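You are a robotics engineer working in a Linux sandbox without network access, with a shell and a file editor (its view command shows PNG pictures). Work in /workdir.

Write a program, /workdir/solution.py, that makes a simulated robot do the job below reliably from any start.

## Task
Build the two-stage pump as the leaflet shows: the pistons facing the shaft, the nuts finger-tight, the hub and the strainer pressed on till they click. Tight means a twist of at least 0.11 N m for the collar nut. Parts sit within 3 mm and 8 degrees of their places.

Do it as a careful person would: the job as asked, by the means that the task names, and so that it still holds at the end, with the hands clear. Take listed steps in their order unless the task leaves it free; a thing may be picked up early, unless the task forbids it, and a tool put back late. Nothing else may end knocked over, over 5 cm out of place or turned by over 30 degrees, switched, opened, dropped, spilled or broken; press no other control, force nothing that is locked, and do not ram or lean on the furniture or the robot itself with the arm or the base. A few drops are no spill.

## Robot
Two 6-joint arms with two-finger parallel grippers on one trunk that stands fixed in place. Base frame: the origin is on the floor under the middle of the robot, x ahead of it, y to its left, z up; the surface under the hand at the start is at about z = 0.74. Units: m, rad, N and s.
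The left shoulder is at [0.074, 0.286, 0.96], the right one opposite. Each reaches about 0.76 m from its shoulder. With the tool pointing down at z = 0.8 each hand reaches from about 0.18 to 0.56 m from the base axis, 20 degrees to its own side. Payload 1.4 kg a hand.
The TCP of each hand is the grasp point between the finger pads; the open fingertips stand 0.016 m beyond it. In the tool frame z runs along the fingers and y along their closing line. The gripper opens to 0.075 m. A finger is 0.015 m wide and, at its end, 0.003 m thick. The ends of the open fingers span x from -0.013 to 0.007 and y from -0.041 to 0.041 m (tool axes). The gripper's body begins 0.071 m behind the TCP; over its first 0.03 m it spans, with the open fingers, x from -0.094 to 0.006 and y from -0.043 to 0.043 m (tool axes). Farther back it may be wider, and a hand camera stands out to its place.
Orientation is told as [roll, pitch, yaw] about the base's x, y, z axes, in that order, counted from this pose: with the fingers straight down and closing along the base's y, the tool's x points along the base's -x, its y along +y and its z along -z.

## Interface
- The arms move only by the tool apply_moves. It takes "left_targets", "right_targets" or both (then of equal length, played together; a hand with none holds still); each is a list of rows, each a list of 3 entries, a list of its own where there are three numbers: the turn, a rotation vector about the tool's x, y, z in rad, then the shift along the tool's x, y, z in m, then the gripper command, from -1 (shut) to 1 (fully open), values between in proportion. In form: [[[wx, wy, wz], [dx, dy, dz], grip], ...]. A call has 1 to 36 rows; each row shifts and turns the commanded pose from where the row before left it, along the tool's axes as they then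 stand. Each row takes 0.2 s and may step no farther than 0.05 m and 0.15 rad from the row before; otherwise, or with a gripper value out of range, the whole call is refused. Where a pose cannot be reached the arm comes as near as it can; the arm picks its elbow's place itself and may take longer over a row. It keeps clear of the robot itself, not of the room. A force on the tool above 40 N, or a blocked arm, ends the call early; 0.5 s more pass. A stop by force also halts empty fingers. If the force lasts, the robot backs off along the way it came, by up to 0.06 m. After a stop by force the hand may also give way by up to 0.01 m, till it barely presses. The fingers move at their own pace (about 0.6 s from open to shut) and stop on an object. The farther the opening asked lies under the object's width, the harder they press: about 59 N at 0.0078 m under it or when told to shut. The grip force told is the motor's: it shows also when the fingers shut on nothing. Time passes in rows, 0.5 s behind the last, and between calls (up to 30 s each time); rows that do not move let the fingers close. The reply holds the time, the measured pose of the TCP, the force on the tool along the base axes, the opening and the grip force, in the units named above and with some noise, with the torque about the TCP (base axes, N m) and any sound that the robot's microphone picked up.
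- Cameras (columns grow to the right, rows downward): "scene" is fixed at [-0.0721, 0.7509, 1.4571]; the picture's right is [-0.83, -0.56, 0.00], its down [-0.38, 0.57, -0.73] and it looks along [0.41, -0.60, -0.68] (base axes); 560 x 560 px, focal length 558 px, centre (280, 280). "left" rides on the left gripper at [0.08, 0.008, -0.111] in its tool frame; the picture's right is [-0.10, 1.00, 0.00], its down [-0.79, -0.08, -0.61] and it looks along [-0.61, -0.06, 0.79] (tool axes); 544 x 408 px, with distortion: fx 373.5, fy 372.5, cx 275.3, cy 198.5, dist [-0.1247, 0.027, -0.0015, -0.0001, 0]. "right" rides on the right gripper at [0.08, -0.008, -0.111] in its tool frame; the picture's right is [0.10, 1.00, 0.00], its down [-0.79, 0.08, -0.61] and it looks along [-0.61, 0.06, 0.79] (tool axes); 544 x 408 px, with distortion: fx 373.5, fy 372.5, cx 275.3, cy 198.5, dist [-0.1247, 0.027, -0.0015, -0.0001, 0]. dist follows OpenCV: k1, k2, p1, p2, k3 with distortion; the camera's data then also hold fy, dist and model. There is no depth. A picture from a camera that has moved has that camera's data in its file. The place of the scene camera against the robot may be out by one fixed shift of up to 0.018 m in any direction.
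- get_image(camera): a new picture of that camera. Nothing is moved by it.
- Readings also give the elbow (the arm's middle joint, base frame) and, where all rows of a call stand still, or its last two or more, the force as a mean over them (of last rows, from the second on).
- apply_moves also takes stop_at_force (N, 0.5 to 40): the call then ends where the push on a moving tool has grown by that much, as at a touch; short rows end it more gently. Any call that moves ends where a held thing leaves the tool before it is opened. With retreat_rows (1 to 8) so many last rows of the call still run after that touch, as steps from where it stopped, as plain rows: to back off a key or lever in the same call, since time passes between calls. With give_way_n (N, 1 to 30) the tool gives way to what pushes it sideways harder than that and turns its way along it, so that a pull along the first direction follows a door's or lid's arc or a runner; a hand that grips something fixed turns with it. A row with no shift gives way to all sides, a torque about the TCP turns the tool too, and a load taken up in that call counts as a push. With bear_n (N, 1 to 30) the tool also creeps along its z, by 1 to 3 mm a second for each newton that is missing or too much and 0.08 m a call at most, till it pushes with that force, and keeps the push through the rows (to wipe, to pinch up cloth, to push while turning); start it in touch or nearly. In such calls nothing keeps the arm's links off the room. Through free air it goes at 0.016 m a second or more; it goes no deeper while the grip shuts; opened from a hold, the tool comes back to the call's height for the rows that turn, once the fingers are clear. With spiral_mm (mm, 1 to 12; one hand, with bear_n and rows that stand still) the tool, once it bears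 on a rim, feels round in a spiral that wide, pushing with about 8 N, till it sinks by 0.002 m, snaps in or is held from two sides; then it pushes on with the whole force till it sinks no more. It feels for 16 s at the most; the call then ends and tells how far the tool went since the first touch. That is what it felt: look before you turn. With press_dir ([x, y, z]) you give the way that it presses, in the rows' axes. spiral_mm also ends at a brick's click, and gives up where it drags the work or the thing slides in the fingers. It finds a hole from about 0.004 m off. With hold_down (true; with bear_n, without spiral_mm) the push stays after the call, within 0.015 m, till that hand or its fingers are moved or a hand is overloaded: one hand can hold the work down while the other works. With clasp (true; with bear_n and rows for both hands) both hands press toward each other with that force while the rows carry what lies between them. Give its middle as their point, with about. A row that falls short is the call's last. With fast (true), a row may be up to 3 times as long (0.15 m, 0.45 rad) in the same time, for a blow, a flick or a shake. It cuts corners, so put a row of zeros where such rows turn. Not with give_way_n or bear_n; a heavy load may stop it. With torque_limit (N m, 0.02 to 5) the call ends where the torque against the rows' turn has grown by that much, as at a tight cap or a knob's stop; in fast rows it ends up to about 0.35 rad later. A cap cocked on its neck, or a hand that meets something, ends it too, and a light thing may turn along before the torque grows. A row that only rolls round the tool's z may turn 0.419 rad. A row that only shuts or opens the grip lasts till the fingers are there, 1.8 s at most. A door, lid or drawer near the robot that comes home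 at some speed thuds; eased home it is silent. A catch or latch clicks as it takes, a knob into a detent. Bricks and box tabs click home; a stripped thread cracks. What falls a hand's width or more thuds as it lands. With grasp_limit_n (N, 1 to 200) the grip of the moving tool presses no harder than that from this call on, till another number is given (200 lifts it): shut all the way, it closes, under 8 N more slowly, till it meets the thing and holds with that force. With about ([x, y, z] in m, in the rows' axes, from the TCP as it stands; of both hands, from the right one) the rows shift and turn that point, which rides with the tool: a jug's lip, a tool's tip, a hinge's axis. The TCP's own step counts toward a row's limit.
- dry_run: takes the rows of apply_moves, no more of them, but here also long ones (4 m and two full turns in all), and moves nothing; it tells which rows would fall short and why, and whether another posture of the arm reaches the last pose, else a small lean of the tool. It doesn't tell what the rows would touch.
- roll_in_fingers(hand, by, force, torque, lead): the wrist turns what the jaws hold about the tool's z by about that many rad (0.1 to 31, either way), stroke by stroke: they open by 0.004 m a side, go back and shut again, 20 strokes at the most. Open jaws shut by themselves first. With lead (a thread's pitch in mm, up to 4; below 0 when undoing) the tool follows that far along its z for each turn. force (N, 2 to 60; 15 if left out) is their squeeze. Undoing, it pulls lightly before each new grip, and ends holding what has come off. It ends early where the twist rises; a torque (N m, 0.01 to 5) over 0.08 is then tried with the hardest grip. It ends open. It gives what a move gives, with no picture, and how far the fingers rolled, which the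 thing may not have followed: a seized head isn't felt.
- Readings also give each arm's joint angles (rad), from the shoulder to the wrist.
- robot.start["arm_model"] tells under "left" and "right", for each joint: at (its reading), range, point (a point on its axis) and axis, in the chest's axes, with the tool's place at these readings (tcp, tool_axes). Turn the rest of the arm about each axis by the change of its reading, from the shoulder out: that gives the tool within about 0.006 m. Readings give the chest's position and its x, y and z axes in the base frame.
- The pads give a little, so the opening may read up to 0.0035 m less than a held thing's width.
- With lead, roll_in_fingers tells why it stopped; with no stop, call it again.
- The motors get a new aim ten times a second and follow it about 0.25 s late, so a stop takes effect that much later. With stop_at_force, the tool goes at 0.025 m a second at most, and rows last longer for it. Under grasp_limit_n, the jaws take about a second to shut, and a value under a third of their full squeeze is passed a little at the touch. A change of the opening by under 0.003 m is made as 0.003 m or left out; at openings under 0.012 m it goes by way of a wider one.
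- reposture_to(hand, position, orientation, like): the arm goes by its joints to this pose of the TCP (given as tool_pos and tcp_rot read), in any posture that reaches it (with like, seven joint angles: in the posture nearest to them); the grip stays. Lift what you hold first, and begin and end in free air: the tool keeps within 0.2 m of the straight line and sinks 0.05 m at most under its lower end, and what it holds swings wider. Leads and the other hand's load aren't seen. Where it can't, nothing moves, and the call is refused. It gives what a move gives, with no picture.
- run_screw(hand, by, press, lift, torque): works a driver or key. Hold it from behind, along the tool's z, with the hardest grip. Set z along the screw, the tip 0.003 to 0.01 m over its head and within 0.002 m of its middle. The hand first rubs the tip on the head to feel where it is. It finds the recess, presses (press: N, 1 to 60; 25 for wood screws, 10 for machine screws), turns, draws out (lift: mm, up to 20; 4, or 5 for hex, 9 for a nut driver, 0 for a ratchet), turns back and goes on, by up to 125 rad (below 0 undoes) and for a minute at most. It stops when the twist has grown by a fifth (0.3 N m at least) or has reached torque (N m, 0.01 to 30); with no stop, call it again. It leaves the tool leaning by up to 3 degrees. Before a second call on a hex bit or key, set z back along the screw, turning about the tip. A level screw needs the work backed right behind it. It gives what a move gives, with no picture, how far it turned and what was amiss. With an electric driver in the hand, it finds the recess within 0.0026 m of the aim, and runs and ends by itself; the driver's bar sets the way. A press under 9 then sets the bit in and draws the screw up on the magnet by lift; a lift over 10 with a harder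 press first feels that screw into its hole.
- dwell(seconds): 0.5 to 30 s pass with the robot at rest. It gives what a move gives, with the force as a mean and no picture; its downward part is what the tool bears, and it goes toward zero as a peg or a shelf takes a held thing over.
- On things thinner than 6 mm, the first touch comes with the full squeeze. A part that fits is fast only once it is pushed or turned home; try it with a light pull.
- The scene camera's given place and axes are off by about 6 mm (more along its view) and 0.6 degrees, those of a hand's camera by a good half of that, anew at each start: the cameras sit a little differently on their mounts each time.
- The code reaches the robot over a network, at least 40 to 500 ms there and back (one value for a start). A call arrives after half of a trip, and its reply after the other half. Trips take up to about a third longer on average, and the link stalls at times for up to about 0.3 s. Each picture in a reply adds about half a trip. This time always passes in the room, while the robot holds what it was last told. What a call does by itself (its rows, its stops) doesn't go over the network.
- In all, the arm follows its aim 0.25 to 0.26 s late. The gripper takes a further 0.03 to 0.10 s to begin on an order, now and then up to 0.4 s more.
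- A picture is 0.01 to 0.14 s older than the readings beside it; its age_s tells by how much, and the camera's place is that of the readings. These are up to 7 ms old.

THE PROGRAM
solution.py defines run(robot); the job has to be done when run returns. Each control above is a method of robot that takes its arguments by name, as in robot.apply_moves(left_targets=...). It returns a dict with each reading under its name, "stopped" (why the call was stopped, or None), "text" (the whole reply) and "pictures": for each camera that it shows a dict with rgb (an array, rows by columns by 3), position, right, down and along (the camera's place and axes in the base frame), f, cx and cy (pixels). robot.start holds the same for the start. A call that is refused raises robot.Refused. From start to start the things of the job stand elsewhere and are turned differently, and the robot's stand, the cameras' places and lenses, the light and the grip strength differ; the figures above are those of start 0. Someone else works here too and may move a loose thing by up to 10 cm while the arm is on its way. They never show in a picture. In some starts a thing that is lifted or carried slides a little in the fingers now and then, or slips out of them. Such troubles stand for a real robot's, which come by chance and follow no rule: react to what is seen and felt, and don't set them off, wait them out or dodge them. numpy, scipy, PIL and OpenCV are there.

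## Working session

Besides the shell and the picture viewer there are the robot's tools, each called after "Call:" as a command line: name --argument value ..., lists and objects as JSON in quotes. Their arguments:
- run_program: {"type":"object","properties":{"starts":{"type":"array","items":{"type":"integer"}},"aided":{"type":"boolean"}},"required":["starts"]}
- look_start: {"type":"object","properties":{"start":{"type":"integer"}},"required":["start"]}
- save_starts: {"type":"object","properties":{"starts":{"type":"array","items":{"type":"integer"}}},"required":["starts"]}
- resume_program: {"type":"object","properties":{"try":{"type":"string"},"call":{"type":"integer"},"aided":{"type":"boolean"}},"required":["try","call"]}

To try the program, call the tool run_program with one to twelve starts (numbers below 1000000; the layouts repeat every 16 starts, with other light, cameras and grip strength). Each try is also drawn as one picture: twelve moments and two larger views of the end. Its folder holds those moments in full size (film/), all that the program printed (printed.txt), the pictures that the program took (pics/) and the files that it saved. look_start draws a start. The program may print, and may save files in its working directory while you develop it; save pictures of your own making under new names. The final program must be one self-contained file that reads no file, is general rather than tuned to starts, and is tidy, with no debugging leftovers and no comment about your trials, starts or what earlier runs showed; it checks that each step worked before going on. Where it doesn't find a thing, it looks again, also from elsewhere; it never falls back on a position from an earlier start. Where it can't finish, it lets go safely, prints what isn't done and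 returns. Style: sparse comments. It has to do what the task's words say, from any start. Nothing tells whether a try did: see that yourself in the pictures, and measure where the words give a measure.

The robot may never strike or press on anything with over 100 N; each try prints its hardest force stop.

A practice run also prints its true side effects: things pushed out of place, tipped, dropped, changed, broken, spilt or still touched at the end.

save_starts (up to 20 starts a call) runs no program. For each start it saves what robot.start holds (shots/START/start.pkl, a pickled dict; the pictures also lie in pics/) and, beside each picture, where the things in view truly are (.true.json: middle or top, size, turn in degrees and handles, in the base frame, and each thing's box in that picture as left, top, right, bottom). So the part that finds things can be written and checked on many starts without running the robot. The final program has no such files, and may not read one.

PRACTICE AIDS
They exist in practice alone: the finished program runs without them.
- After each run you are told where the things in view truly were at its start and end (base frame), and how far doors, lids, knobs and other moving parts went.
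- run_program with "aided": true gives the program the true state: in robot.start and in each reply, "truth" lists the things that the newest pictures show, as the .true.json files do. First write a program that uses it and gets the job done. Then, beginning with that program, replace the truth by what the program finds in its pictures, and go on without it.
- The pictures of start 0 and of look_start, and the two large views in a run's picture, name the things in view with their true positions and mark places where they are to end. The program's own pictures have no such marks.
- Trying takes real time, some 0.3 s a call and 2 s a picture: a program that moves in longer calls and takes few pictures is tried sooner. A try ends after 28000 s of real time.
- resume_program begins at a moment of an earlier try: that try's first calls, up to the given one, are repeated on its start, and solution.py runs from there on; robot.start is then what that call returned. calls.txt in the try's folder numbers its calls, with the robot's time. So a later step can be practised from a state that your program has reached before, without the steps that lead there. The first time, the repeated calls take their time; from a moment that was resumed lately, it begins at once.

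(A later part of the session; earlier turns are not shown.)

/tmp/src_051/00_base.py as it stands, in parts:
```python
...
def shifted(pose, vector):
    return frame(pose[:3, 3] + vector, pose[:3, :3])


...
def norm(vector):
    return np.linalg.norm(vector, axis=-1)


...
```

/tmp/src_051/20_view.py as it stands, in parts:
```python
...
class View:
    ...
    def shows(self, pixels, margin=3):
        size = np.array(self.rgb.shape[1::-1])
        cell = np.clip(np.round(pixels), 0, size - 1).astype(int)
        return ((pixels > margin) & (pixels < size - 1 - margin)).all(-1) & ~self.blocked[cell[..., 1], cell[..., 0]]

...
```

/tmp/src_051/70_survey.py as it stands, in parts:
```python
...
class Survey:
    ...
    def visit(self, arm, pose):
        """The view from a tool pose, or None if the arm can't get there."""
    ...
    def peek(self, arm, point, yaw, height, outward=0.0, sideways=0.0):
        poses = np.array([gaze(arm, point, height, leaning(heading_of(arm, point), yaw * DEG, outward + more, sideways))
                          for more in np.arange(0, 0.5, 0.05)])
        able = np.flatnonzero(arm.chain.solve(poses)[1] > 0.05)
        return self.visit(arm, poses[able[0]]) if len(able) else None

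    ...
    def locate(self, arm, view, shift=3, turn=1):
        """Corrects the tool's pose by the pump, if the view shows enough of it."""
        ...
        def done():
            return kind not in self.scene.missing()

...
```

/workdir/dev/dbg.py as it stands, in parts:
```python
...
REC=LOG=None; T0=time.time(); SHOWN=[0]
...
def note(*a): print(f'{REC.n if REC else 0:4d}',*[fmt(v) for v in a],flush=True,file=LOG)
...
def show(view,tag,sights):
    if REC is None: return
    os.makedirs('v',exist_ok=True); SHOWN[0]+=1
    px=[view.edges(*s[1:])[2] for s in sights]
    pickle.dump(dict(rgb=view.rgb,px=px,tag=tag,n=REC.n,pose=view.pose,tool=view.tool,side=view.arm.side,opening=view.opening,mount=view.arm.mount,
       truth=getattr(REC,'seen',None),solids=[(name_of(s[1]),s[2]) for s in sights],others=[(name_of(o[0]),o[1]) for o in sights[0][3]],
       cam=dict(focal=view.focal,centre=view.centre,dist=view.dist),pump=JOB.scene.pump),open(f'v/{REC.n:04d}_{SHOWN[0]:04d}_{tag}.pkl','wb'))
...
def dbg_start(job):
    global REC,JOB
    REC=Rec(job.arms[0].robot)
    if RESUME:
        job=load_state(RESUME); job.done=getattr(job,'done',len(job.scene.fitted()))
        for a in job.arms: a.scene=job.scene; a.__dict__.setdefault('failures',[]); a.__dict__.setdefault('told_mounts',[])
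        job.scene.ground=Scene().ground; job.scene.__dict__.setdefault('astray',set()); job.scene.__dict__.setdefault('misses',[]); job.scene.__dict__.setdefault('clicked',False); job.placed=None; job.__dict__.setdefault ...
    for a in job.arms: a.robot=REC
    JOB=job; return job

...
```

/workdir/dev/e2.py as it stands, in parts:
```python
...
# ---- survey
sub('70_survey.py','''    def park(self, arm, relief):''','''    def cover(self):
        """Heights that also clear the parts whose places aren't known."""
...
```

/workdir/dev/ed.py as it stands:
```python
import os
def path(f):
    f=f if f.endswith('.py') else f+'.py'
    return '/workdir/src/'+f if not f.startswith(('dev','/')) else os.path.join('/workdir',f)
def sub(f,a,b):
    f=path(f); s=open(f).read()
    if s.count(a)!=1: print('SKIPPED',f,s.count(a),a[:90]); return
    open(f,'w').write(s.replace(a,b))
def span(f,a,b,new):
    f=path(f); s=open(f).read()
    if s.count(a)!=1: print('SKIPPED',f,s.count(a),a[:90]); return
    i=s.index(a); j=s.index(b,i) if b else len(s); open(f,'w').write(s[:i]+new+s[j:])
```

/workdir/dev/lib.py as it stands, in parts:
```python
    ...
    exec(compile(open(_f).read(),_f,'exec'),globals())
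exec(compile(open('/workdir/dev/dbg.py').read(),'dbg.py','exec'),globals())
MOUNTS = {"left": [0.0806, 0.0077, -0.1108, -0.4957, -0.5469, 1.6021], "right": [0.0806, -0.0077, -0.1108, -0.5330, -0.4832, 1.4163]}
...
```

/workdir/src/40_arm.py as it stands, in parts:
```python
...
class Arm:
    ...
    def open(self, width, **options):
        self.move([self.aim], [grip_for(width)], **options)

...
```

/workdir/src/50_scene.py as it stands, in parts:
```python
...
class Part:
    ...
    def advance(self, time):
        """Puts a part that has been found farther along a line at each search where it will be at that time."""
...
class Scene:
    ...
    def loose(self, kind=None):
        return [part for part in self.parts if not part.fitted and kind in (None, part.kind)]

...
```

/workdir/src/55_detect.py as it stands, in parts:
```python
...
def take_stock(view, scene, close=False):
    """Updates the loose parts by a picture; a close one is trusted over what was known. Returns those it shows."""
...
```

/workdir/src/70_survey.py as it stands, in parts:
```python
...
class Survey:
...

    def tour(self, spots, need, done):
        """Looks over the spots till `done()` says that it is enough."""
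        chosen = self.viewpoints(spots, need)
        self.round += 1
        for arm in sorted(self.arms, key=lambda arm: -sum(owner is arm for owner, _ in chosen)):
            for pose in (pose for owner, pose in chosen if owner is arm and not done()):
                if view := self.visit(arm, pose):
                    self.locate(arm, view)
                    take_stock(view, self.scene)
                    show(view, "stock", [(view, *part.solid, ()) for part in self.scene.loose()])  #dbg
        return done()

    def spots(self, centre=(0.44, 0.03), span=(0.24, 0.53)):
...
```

```bash
cd /workdir; cat > /tmp/e.py <<'E'
from ed import sub
sub('50_scene','''                self.pose = shifted(self.pose, np.r_[new, 0] * (time - self.time))
        self.time = time
''','''                self.pose, self.time = shifted(self.pose, np.r_[new, 0] * (time - self.time)), time
''')
sub('55_detect','part.range = new.range\n','part.range, part.time = new.range, new.time\n')
sub('75_handle','''            return False
        part.advance(view.time + 6)
''','''            return False
        part.advance(view.time + 6)
        note("  trail", part.trail[-3:]) if len(part.trail) > 1 else 0  #dbg
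''')
E
cd dev; PYTHONPATH=. python /tmp/e.py; cd ..; python - <<'E'
s=open('/workdir/dev/dbg.py').read()
s=s.replace("    for a in job.arms: a.robot=REC\n","""        job.scene.__dict__.setdefault('time',REC.start['time_s'])
        for p in job.scene.guesses: p.__dict__.setdefault('time',REC.start['time_s']-30); p.__dict__.setdefault('trail',[np.r_[p.time,p.middle]])
        for v in job.survey.views: v.__dict__.setdefault('time',0.0)
    for a in job.arms: a.robot=REC
""")
open('/workdir/dev/dbg.py','w').write(s)
E
cat dev/lib.py | head -40; ./mk dbg -r 051_start108:survey -s 1
```

```text
import glob,sys,os,time
sys.path.insert(0,'/workdir/dev')
from dl import *
for _f in sorted(glob.glob('/workdir/src/*.py')):
    exec(compile(open(_f).read(),_f,'exec'),globals())
exec(compile(open('/workdir/dev/dbg.py').read(),'dbg.py','exec'),globals())
MOUNTS = {"left": [0.0806, 0.0077, -0.1108, -0.4957, -0.5469, 1.6021], "right": [0.0806, -0.0077, -0.1108, -0.5330, -0.4832, 1.4163]}
_init=Arm.__init__
def _init2(s,robot,side,scene): _init(s,robot,side,scene); s.mount=twist(np.array(MOUNTS[side]))
Arm.__init__=_init2
def overlay(v,items,s=2,roi=None,col=(255,255,0)):
    im=cv2.resize(v.rgb,None,fx=s,fy=s,interpolation=cv2.INTER_CUBIC)
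    for it in items:
        _,_,px,n,w=v.edges(it[0],it[1],it[2] if len(it)>2 else ())
        for u in px:
            q=np.round((u+0.5)*s-0.5).astype(int)
            if s>=4: cv2.circle(im,tuple(int(a) for a in q),1,col,-1)
            else: im[max(q[1],0):q[1]+1+(s>2),max(q[0],0):q[0]+1+(s>2)]=col
    if roi is not None:
        c,r=roi; c=np.round(np.array(c)*s).astype(int); r=int(r*s); im=np.pad(im,((r,r),(r,r),(0,0)))[max(c[1],0):max(c[1],0)+2*r,max(c[0],0):max(c[0],0)+2*r]
    return im[::-1,::-1]
def state(run,tag='survey'):
    global REC
    class R: n=0
    REC=R(); job=load_state(glob.glob(f'/workdir/runs/{run}*/state_{tag}.pkl')[0]); REC=None
    job.scene.__dict__.setdefault('astray',set()); job.scene.__dict__.setdefault('misses',[])
    for a in job.arms: a.offset=np.eye(4); a.scene=job.scene
    for v in job.survey.views: v.arm.place(v)
    return job
def score_scene(sc,truth,verbose=True):
    TP=truth_parts([t for t in truth if t['name']!='gear board']); pairs=[]
    for q in TP:
        c=[(norm((p.middle-q.middle)[:2]),i) for i,p in enumerate(sc.parts) if p.kind is q.kind]
        if c and min(c)[0]<.04: pairs.append((q,sc.parts[min(c)[1]]))
        else: print('MISSING',q.kind.name,q.middle)
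    a=np.array([q.middle[:2] for q,p in pairs]); b=np.array([p.middle[:2] for q,p in pairs]); u,_,vt=np.linalg.svd((b-b.mean(0)).T@(a-a.mean(0))); R=u@vt
    e=(b-b.mean(0))-(a-a.mean(0))@R.T; th=math.atan2(R[1,0],R[0,0]); out=[]
    for (q,p),d in zip(pairs,e):
        dy=wrap(yaw_of(p.pose)-yaw_of(q.pose)-th,q.kind.period)/DEG if q.kind.period and q.upright else math.acos(np.clip(p.pose[:3,2]@q.pose[:3,2],-1,1))/DEG
        out.append('%s b%.1f e%.0f z%.0f y%.0f'%(q.kind.name.split()[-1][:4],p.belief,norm(d)*1e3,(p.middle-q.middle)[2]*1e3,dy))
051_start108 ['  69 STATE survey real 241 s sim 163 rss 211 max 210\n']
3023 lines
```

Call:
resume_program --try "051_start108" --call 69

```text
start 108: the program ran to its end; ended at 947 s after 236 calls; force stops 0; side effects: none; picture: runs/052_start108/film.png
truly, at the start (base frame, m): drive shaft middle [0.486, 0.17, 0.771], turned -178.0 degrees; idler gear middle [0.654, -0.015, 0.761], turned -80.0 degrees; port plate middle [0.348, 0.415, 0.749], turned -23.0 degrees; eccentric bearing middle [0.394, -0.054, 0.747], turned 55.0 degrees; piston element middle [0.287, -0.397, 0.753], turned 85.0 degrees; piston element middle [0.302, -0.274, 0.753], turned -80.0 degrees; piston element middle [0.512, -0.24, 0.753], turned -139.0 degrees; bearing carrier middle [0.53, 0.399, 0.749], turned -177.0 degrees; shaft bearing middle [0.579, -0.204, 0.745], turned -141.0 degrees; bronze spacer middle [0.517, -0.302, 0.745], turned -131.0 degrees; drive spider middle [0.617, -0.351, 0.745], turned 123.0 degrees; collar nut middle [0.285, -0.057, 0.748], turned 138.0 degrees; collar nut middle [0.363, -0.283, 0.748], turned 98.0 degrees; collar nut middle [0.318, -0.135, 0.748], turned 137.0 degrees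; coupling hub middle [0.458, -0.443, 0.752], turned 50.0 degrees; suction strainer middle [0.501, 0.279, 0.766], turned -10.0 degrees
truly, at the end (base frame, m): drive shaft middle [0.486, 0.17, 0.771], turned -178.0 degrees; idler gear middle [0.661, -0.643, 0.759], turned -71.0 degrees; port plate middle [0.348, 0.415, 0.749], turned -23.0 degrees; eccentric bearing middle [0.394, -0.054, 0.747], turned 55.0 degrees; piston element middle [0.287, -0.397, 0.753], turned 85.0 degrees; piston element middle [0.302, -0.274, 0.753], turned -80.0 degrees; piston element middle [0.512, -0.24, 0.753], turned -139.0 degrees; bearing carrier middle [0.53, 0.399, 0.749], turned -177.0 degrees; shaft bearing middle [0.579, -0.204, 0.745], turned -141.0 degrees; bronze spacer middle [0.517, -0.302, 0.745], turned -131.0 degrees; drive spider middle [0.617, -0.351, 0.745], turned 123.0 degrees; collar nut middle [0.285, -0.057, 0.748], turned 138.0 degrees; collar nut middle [0.363, -0.283, 0.748], turned 98.0 degrees; collar nut middle [0.318, -0.135, 0.748], turned 137.0 degrees; coupling hub middle [0.458, -0.443, 0.752], turned 50.0 degrees; suction strainer middle [0.501, 0.279, 0.766], turned -10.0 degrees
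Stopped: no idler gear can be found. Not done: idler gear, drive shaft, port plate, eccentric bearing, piston element, piston element, piston element, bearing carrier, collar nut, collar nut, collar nut, shaft bearing, bronze spacer, coupling hub, suction strainer, drive spider.
```

```bash
cd /workdir; grep -v "pump" runs/052_start108/log.txt | head -70 | cut -c1-220
```

```text
  69 idler gear right 7.83 False tool [0.0 -31.2] [0.663 -0.036 0.761] 12
  71   seen  [0.000 0.000 0.000 0.000 0.000 0.000]
  71   part 0.00856 0.00529 257 [-1.3 -1.1 -0.0 -0.0 0.0 35.2]
  71 SEARCH idler gear [0.663 -0.036 0.761]
  71 views 6 0.00657 0
  71   draw in [0.0 0.0 0.0 80.6 -183.1 -0.0] [0.194 0.194 -0.038] [0.315 0.315]
  87 views 9 0.0387 0.0556
 107 views 21 0.0711 0.124
 150 views 22 0.0536 0.0953
 196 idler gear right 4.69 False tool [14.1 -34.5] [0.658 -0.326 0.759] 12
 198   seen drive spider [-1.7 1.5 0.0 0.0 0.0 0.0]
 198 SEARCH idler gear [0.656 -0.325 0.759]
 198 views 4 0.011 0
 198   draw in [0.0 0.0 0.0 -12.9 -199.6 -0.0] [0.171 0.171 -0.054] [0.621 0.540]
 207 views 5 0.0142 0.0185
 217 views 21 0.0554 0.106
 260 views 21 0.0786 0.151
```

```bash
cd /workdir; python - <<'E'
import cv2, numpy as np, json, glob
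d='runs/051_start108/pics/'
ims=[]
for n,(u,v) in {'061':(925-652,422-245),'098':(1172-978,622-490),'100':(1444-1304,612-490),'103':(232,905-735),'107':(552-326,905-735),'109':(877-652,905-735),'112':(1155-978,893-735),'114':(1520-1304,905-735),'119':(224,1178-980),'121':(550-326,1160-980),'124':(855-652,1160-980),'127':(1093-978,1142-980)}.items():
    im=cv2.imread(d+n+'_right.png')[::-1,::-1]
    u,v=int(u/.6),int(v/.6); im=np.pad(im,((60,60),(60,60),(0,0)))[v:v+120,u:u+120]
    im=cv2.resize(im,None,fx=2.2,fy=2.2,interpolation=cv2.INTER_CUBIC); cv2.putText(im,n,(3,12),0,.4,(255,80,255),1); ims.append(im)
cv2.imwrite('tmp/v.png',np.vstack([np.hstack(ims[i:i+6]) for i in range(0,len(ims),6)]))
E
sed -n 1,200p runs/052_start108/mycalls.txt | grep -v lead | awk '{print $1,$2,$3}' | head -0; grep -n "" runs/052_start108/calls.txt | sed -n '70,90p;190,200p' | tr '\n' ';'
```

```text
70:70 173.4 s apply_moves;71:71 173.4 s get_image;72:72 177.7 s apply_moves;73:73 185.5 s apply_moves;74:74 188.0 s apply_moves;75:75 188.1 s get_image;76:76 198.7 s apply_moves;77:77 199.0 s get_image;78:78 205.0 s apply_moves;79:79 205.1 s get_image;80:80 214.4 s apply_moves;81:81 214.4 s get_image;82:82 220.9 s apply_moves;83:83 228.7 s apply_moves;84:84 230.1 s apply_moves;85:85 230.3 s get_image;86:86 241.1 s apply_moves;87:87 241.1 s get_image;88:88 250.1 s apply_moves;89:89 254.2 s apply_moves;90:90 254.3 s get_image;190:190 590.9 s get_image;191:191 595.1 s apply_moves;192:192 595.1 s get_image;193:193 600.5 s apply_moves;194:194 600.5 s get_image;195:195 604.9 s apply_moves;196:196 605.0 s get_image;197:197 617.8 s apply_moves;198:198 617.8 s get_image;199:199 621.4 s apply_moves;200:200 627.6 s apply_moves;
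```

View /workdir/tmp/v.png

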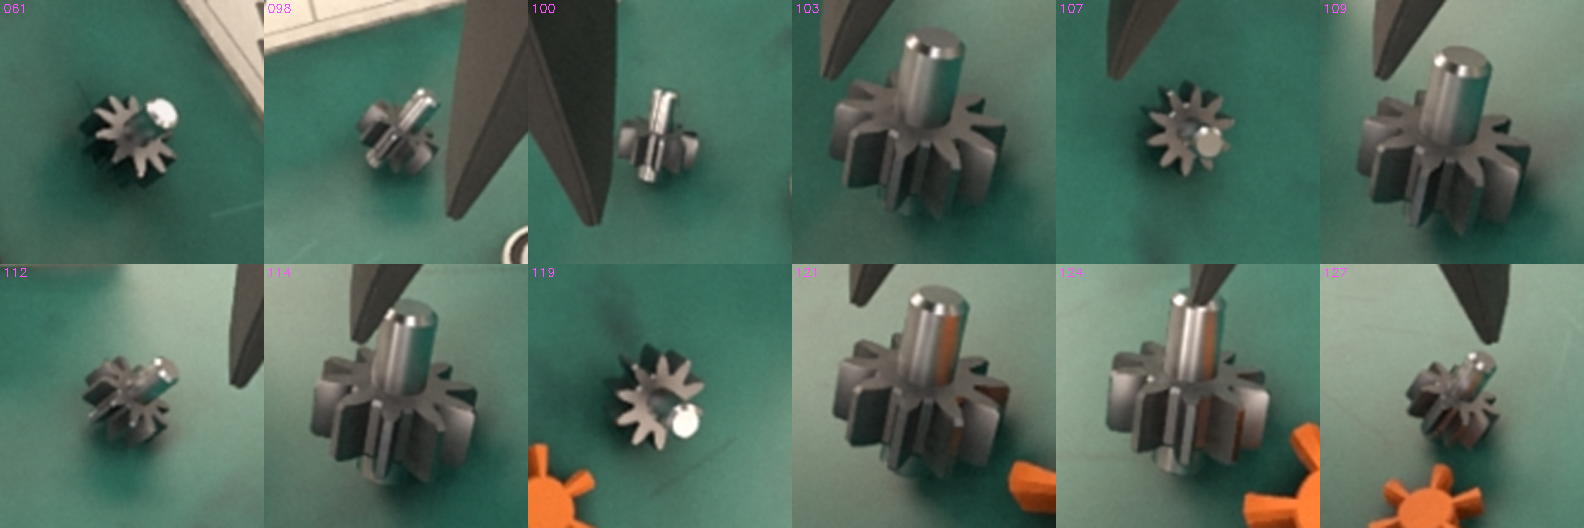

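```bash
cd /workdir; python dev/vv.py 052_start108 75:stock 77:stock 79:stock 81:stock 85:stock 87:stock 90:stock 92:stock 94:stock 96:stock 98:stock 100:stock -s 0.8 -n 4
```

```text
12
```

View /workdir/tmp/v.png

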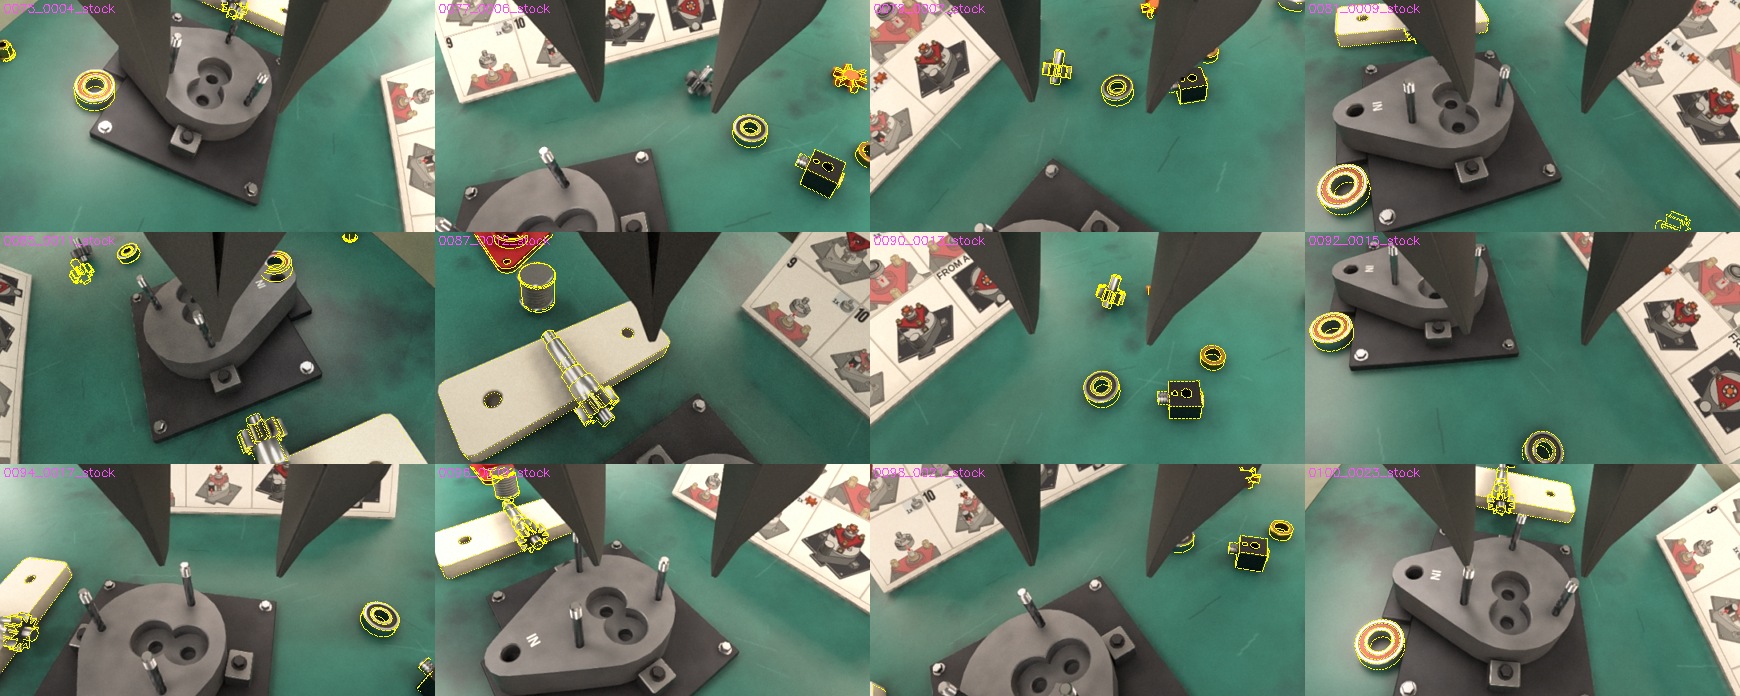

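```bash
cd /workdir; cat > /tmp/e.py <<'E'
from ed import sub
sub('70_survey','''                if view := self.visit(arm, pose):
                    self.locate(arm, view)
                    take_stock(view, self.scene)
                    show(view, "stock", [(view, *part.solid, ()) for part in self.scene.loose()])  #dbg
        return done()
''','''                for part in self.count(self.visit(arm, pose)):
                    if part.kind in self.scene.astray and part in self.scene.parts and part.belief <= 0.8:
                        note("  lead", part.kind.name, part.belief, part.middle)  #dbg
                        self.count(self.close_up(part))
        return done()
''')
sub('70_survey','''    def tour(self, spots, need, done):
        """Looks over the spots till `done()` says that it is enough."""
''','''    def count(self, view):
        """Takes stock by a view, if there is one; gives the parts that it shows."""
        if not view:
            return []
        self.locate(view.arm, view)
        seen = take_stock(view, self.scene)
        show(view, "stock", [(view, *part.solid, ()) for part in self.scene.loose()])  #dbg
        return seen

    def close_up(self, part):
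        arm = min(self.arms, key=lambda arm: norm(arm.chain.shoulder - part.middle))
        return self.peek(arm, part.middle, 0, 0.9)

    def tour(self, spots, need, done):
        """Looks over the spots, and closely at whatever may be a lost part, till `done()` says that it is enough."""
''')
E
cd dev; PYTHONPATH=. python /tmp/e.py; cd ..; ./mk dbg -r 051_start108:survey -s 1
```

```text
051_start108 ['  69 STATE survey real 241 s sim 163 rss 211 max 210\n']
3036 lines
```

Call:
resume_program --try "051_start108" --call 69

```text
start 108: the program ran to its end; ended at 308 s after 74 calls; force stops 0; side effects: none; picture: runs/053_start108/film.png
truly, at the start (base frame, m): drive shaft middle [0.486, 0.17, 0.771], turned -178.0 degrees; idler gear middle [0.654, -0.015, 0.761], turned -80.0 degrees; port plate middle [0.348, 0.415, 0.749], turned -23.0 degrees; eccentric bearing middle [0.394, -0.054, 0.747], turned 55.0 degrees; piston element middle [0.287, -0.397, 0.753], turned 85.0 degrees; piston element middle [0.302, -0.274, 0.753], turned -80.0 degrees; piston element middle [0.512, -0.24, 0.753], turned -139.0 degrees; bearing carrier middle [0.53, 0.399, 0.749], turned -177.0 degrees; shaft bearing middle [0.579, -0.204, 0.745], turned -141.0 degrees; bronze spacer middle [0.517, -0.302, 0.745], turned -131.0 degrees; drive spider middle [0.617, -0.351, 0.745], turned 123.0 degrees; collar nut middle [0.285, -0.057, 0.748], turned 138.0 degrees; collar nut middle [0.363, -0.283, 0.748], turned 98.0 degrees; collar nut middle [0.318, -0.135, 0.748], turned 137.0 degrees; coupling hub middle [0.458, -0.443, 0.752], turned 50.0 degrees; suction strainer middle [0.501, 0.279, 0.766], turned -10.0 degrees
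truly, at the end (base frame, m): drive shaft middle [0.486, 0.17, 0.771], turned -178.0 degrees; idler gear middle [0.5, -0.03, 0.781], turned -30.0 degrees; port plate middle [0.348, 0.415, 0.749], turned -23.0 degrees; eccentric bearing middle [0.394, -0.054, 0.747], turned 55.0 degrees; piston element middle [0.287, -0.397, 0.753], turned 85.0 degrees; piston element middle [0.302, -0.274, 0.753], turned -80.0 degrees; piston element middle [0.512, -0.24, 0.753], turned -139.0 degrees; bearing carrier middle [0.53, 0.399, 0.749], turned -177.0 degrees; shaft bearing middle [0.579, -0.204, 0.745], turned -141.0 degrees; bronze spacer middle [0.517, -0.302, 0.745], turned -131.0 degrees; drive spider middle [0.617, -0.351, 0.745], turned 123.0 degrees; collar nut middle [0.285, -0.057, 0.748], turned 138.0 degrees; collar nut middle [0.363, -0.283, 0.748], turned 98.0 degrees; collar nut middle [0.318, -0.135, 0.748], turned 137.0 degrees; coupling hub middle [0.458, -0.443, 0.752], turned 50.0 degrees; suction strainer middle [0.501, 0.279, 0.766], turned -10.0 degrees
Trying again: the idler gear isn't where it was.
The pump is built.
```

```bash
cd /workdir; grep -v "pump" runs/053_start108/log.txt | head -70 | cut -c1-220;  grep -n "" runs/053_start108/calls.txt | sed -n '76,112p' | cut -d: -f2 | tr '\n' ';'
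```

```text
  69 idler gear right 7.83 False tool [0.0 -31.2] [0.663 -0.036 0.761] 12
  71   seen  [0.000 0.000 0.000 0.000 0.000 0.000]
  71   part 0.00928 0.00415 261 [-1.6 0.4 -0.2 -0.0 0.0 8.5]
  71 SEARCH idler gear [0.663 -0.036 0.761]
  71 views 6 0.00657 0
  71   draw in [-18.3 -8.0 0.0 0.0 0.0 0.0] [0.191 0.191 -0.043] [0.322 0.296]
  79   lead idler gear 0.456 [0.659 -0.207 0.759]
  81 idler gear right 3.95 False tool [11.8 -33.4] [0.658 -0.225 0.762] 12
  83   seen idler gear [0.2 -16.5 -0.1 20.2 -1.7 18.2]
  83   trail [133.2 0.7 -0.0 0.8] [203.1 0.7 -0.2 0.8]
  85   part 0.109 0.0788 240 [0.3 -0.6 0.5 -73.9 -54.0 -5.9]
  85 TROUBLE the idler gear isn't where it was 
  85 idler gear right 4.93 False tool [10.3 18.7] [0.658 -0.241 0.762] 12
  87   seen idler gear piston element shaft bearing [-3.9 4.8 0.0 0.0 0.0 0.0]
  87 SEARCH idler gear [0.654 -0.236 0.762]
  87 idler gear right 4.41 False tool [14.3 -34.0] [0.656 -0.302 0.762] 12
  89   seen drive spider idler gear [1.3 -0.1 0.7 4.4 -1.4 -3.5]
  89   trail [133.2 0.7 -0.0 0.8] [203.1 0.7 -0.2 0.8] [231.3 0.7 -0.3 0.8]
  91   part 0.525 0.489 254 [-0.176 -0.018 0.155 0.157 -0.750 -0.222]
  98   closed 10.6 12 0 [1.2 -2.2 -0.6 10.0 -1.9 3.8] [3.2 -0.6 1.0]
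 100   held 0.214 186 [-0.1 -0.2 -0.1 -0.4 0.9 37.2] slid 0.544 wide 0.564 [-2.3 0.1 -3.6 -1.3 -22.6 70.9]
 102   held 0.593 200 [-0.2 0.1 0.1 -0.7 -9.4 10.2] slid 0.594 wide 0.608 [-0.8 0.1 0.4 -1.3 -28.4 9.6]
 104   down 2.9
 107 idler gear right 0.421 True tool [13.9 -0.0] [0.423 -0.361 0.761] 12
 109   seen piston element shaft bearing idler gear coupling hub [1.0 0.2 0.0 -0.0 0.0 5.7]
 111   part 0.626 0.547 254 [-0.8 -1.1 1.8 -0.0 0.0 -2.2]
 114   closed 10.6 12 0 [-0.194 0.460 -0.536 0.413 -0.853 0.350] [-2.0 1.0 0.3]
 116   held 0.578 184 [-0.266 0.071 0.844 0.178 -1.431 -0.085] slid 0.582 wide 0.588 [-1.5 0.0 2.0 0.1 -16.1 -1.0]
 118   held 0.553 174 [-0.249 -0.030 0.253 0.091 -1.058 0.123] slid 0.555 wide 0.554 [-0.9 -0.1 0.9 0.1 -7.4 0.1]
 118   align [3.0 -1.1 -1.3 -4.3 -4.4 -3.4]
 120   held 0.557 178 [-0.325 -0.007 0.306 0.259 -0.732 -0.706] slid 0.555 wide 0.557 [-1.0 -0.0 1.0 0.6 -6.8 -0.3]
 120   align [2.0 -0.4 -0.2 -5.0 -2.6 0.7]
 127   held 0.55 180 [-0.286 -0.001 0.282 0.310 -0.965 0.803] slid 0.551 wide 0.557 [-0.9 -0.0 0.9 0.9 -7.6 1.8]
 127   align [-1.3 0.4 0.6 1.2 3.4 -4.1]
 132   held 0.555 179 [-0.2 -0.0 0.2 0.2 -1.5 0.9] slid 0.554 wide 0.556 [-0.6 -0.0 0.6 0.7 -8.2 2.2]
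 132   align [0.3 0.7 0.1 1.2 0.3 -2.5]
 136   press 0.611 [0.8 -0.4 0.1 1.8 -3.5 2.5] [2.0 1.6 7.2] 
 137   home 0.184 [-2.5 -0.4 6.9] 
 142   fitted idler gear 0.622 189 [0.4 0.3 0.5 -10.0 15.2 -2.1] [0.5 -29.9 21.5 -5.8 17.4 -525.7]
 142 STATE 1 real 148 s sim 302 rss 222 max 223
76 197.3 s apply_moves;77 197.4 s get_image;78 203.1 s apply_moves;79 203.1 s get_image;80 210.3 s apply_moves;81 210.4 s get_image;82 218.0 s apply_moves;83 218.1 s get_image;84 220.7 s apply_moves;85 220.8 s get_image;86 231.3 s apply_moves;87 231.3 s get_image;88 244.2 s apply_moves;89 244.3 s get_image;90 246.8 s apply_moves;91 246.9 s get_image;92 247.8 s apply_moves;93 248.6 s apply_moves;94 249.4 s apply_moves;95 251.1 s apply_moves;96 251.8 s apply_moves;97 252.6 s apply_moves;98 253.6 s apply_moves;99 254.5 s apply_moves;100 254.6 s get_image;101 260.5 s apply_moves;102 260.6 s get_image;103 261.6 s apply_moves;104 263.7 s apply_moves;105 264.5 s apply_moves;106 265.9 s apply_moves;107 266.9 s apply_moves;108 270.1 s apply_moves;109 270.2 s get_image;110 272.8 s apply_moves;111 272.8 s get_image;112 274.2 s apply_moves;
```

```bash
cd /workdir; cp -r src /tmp/src_054; ./mk dbg
```

```text
3036 lines
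```

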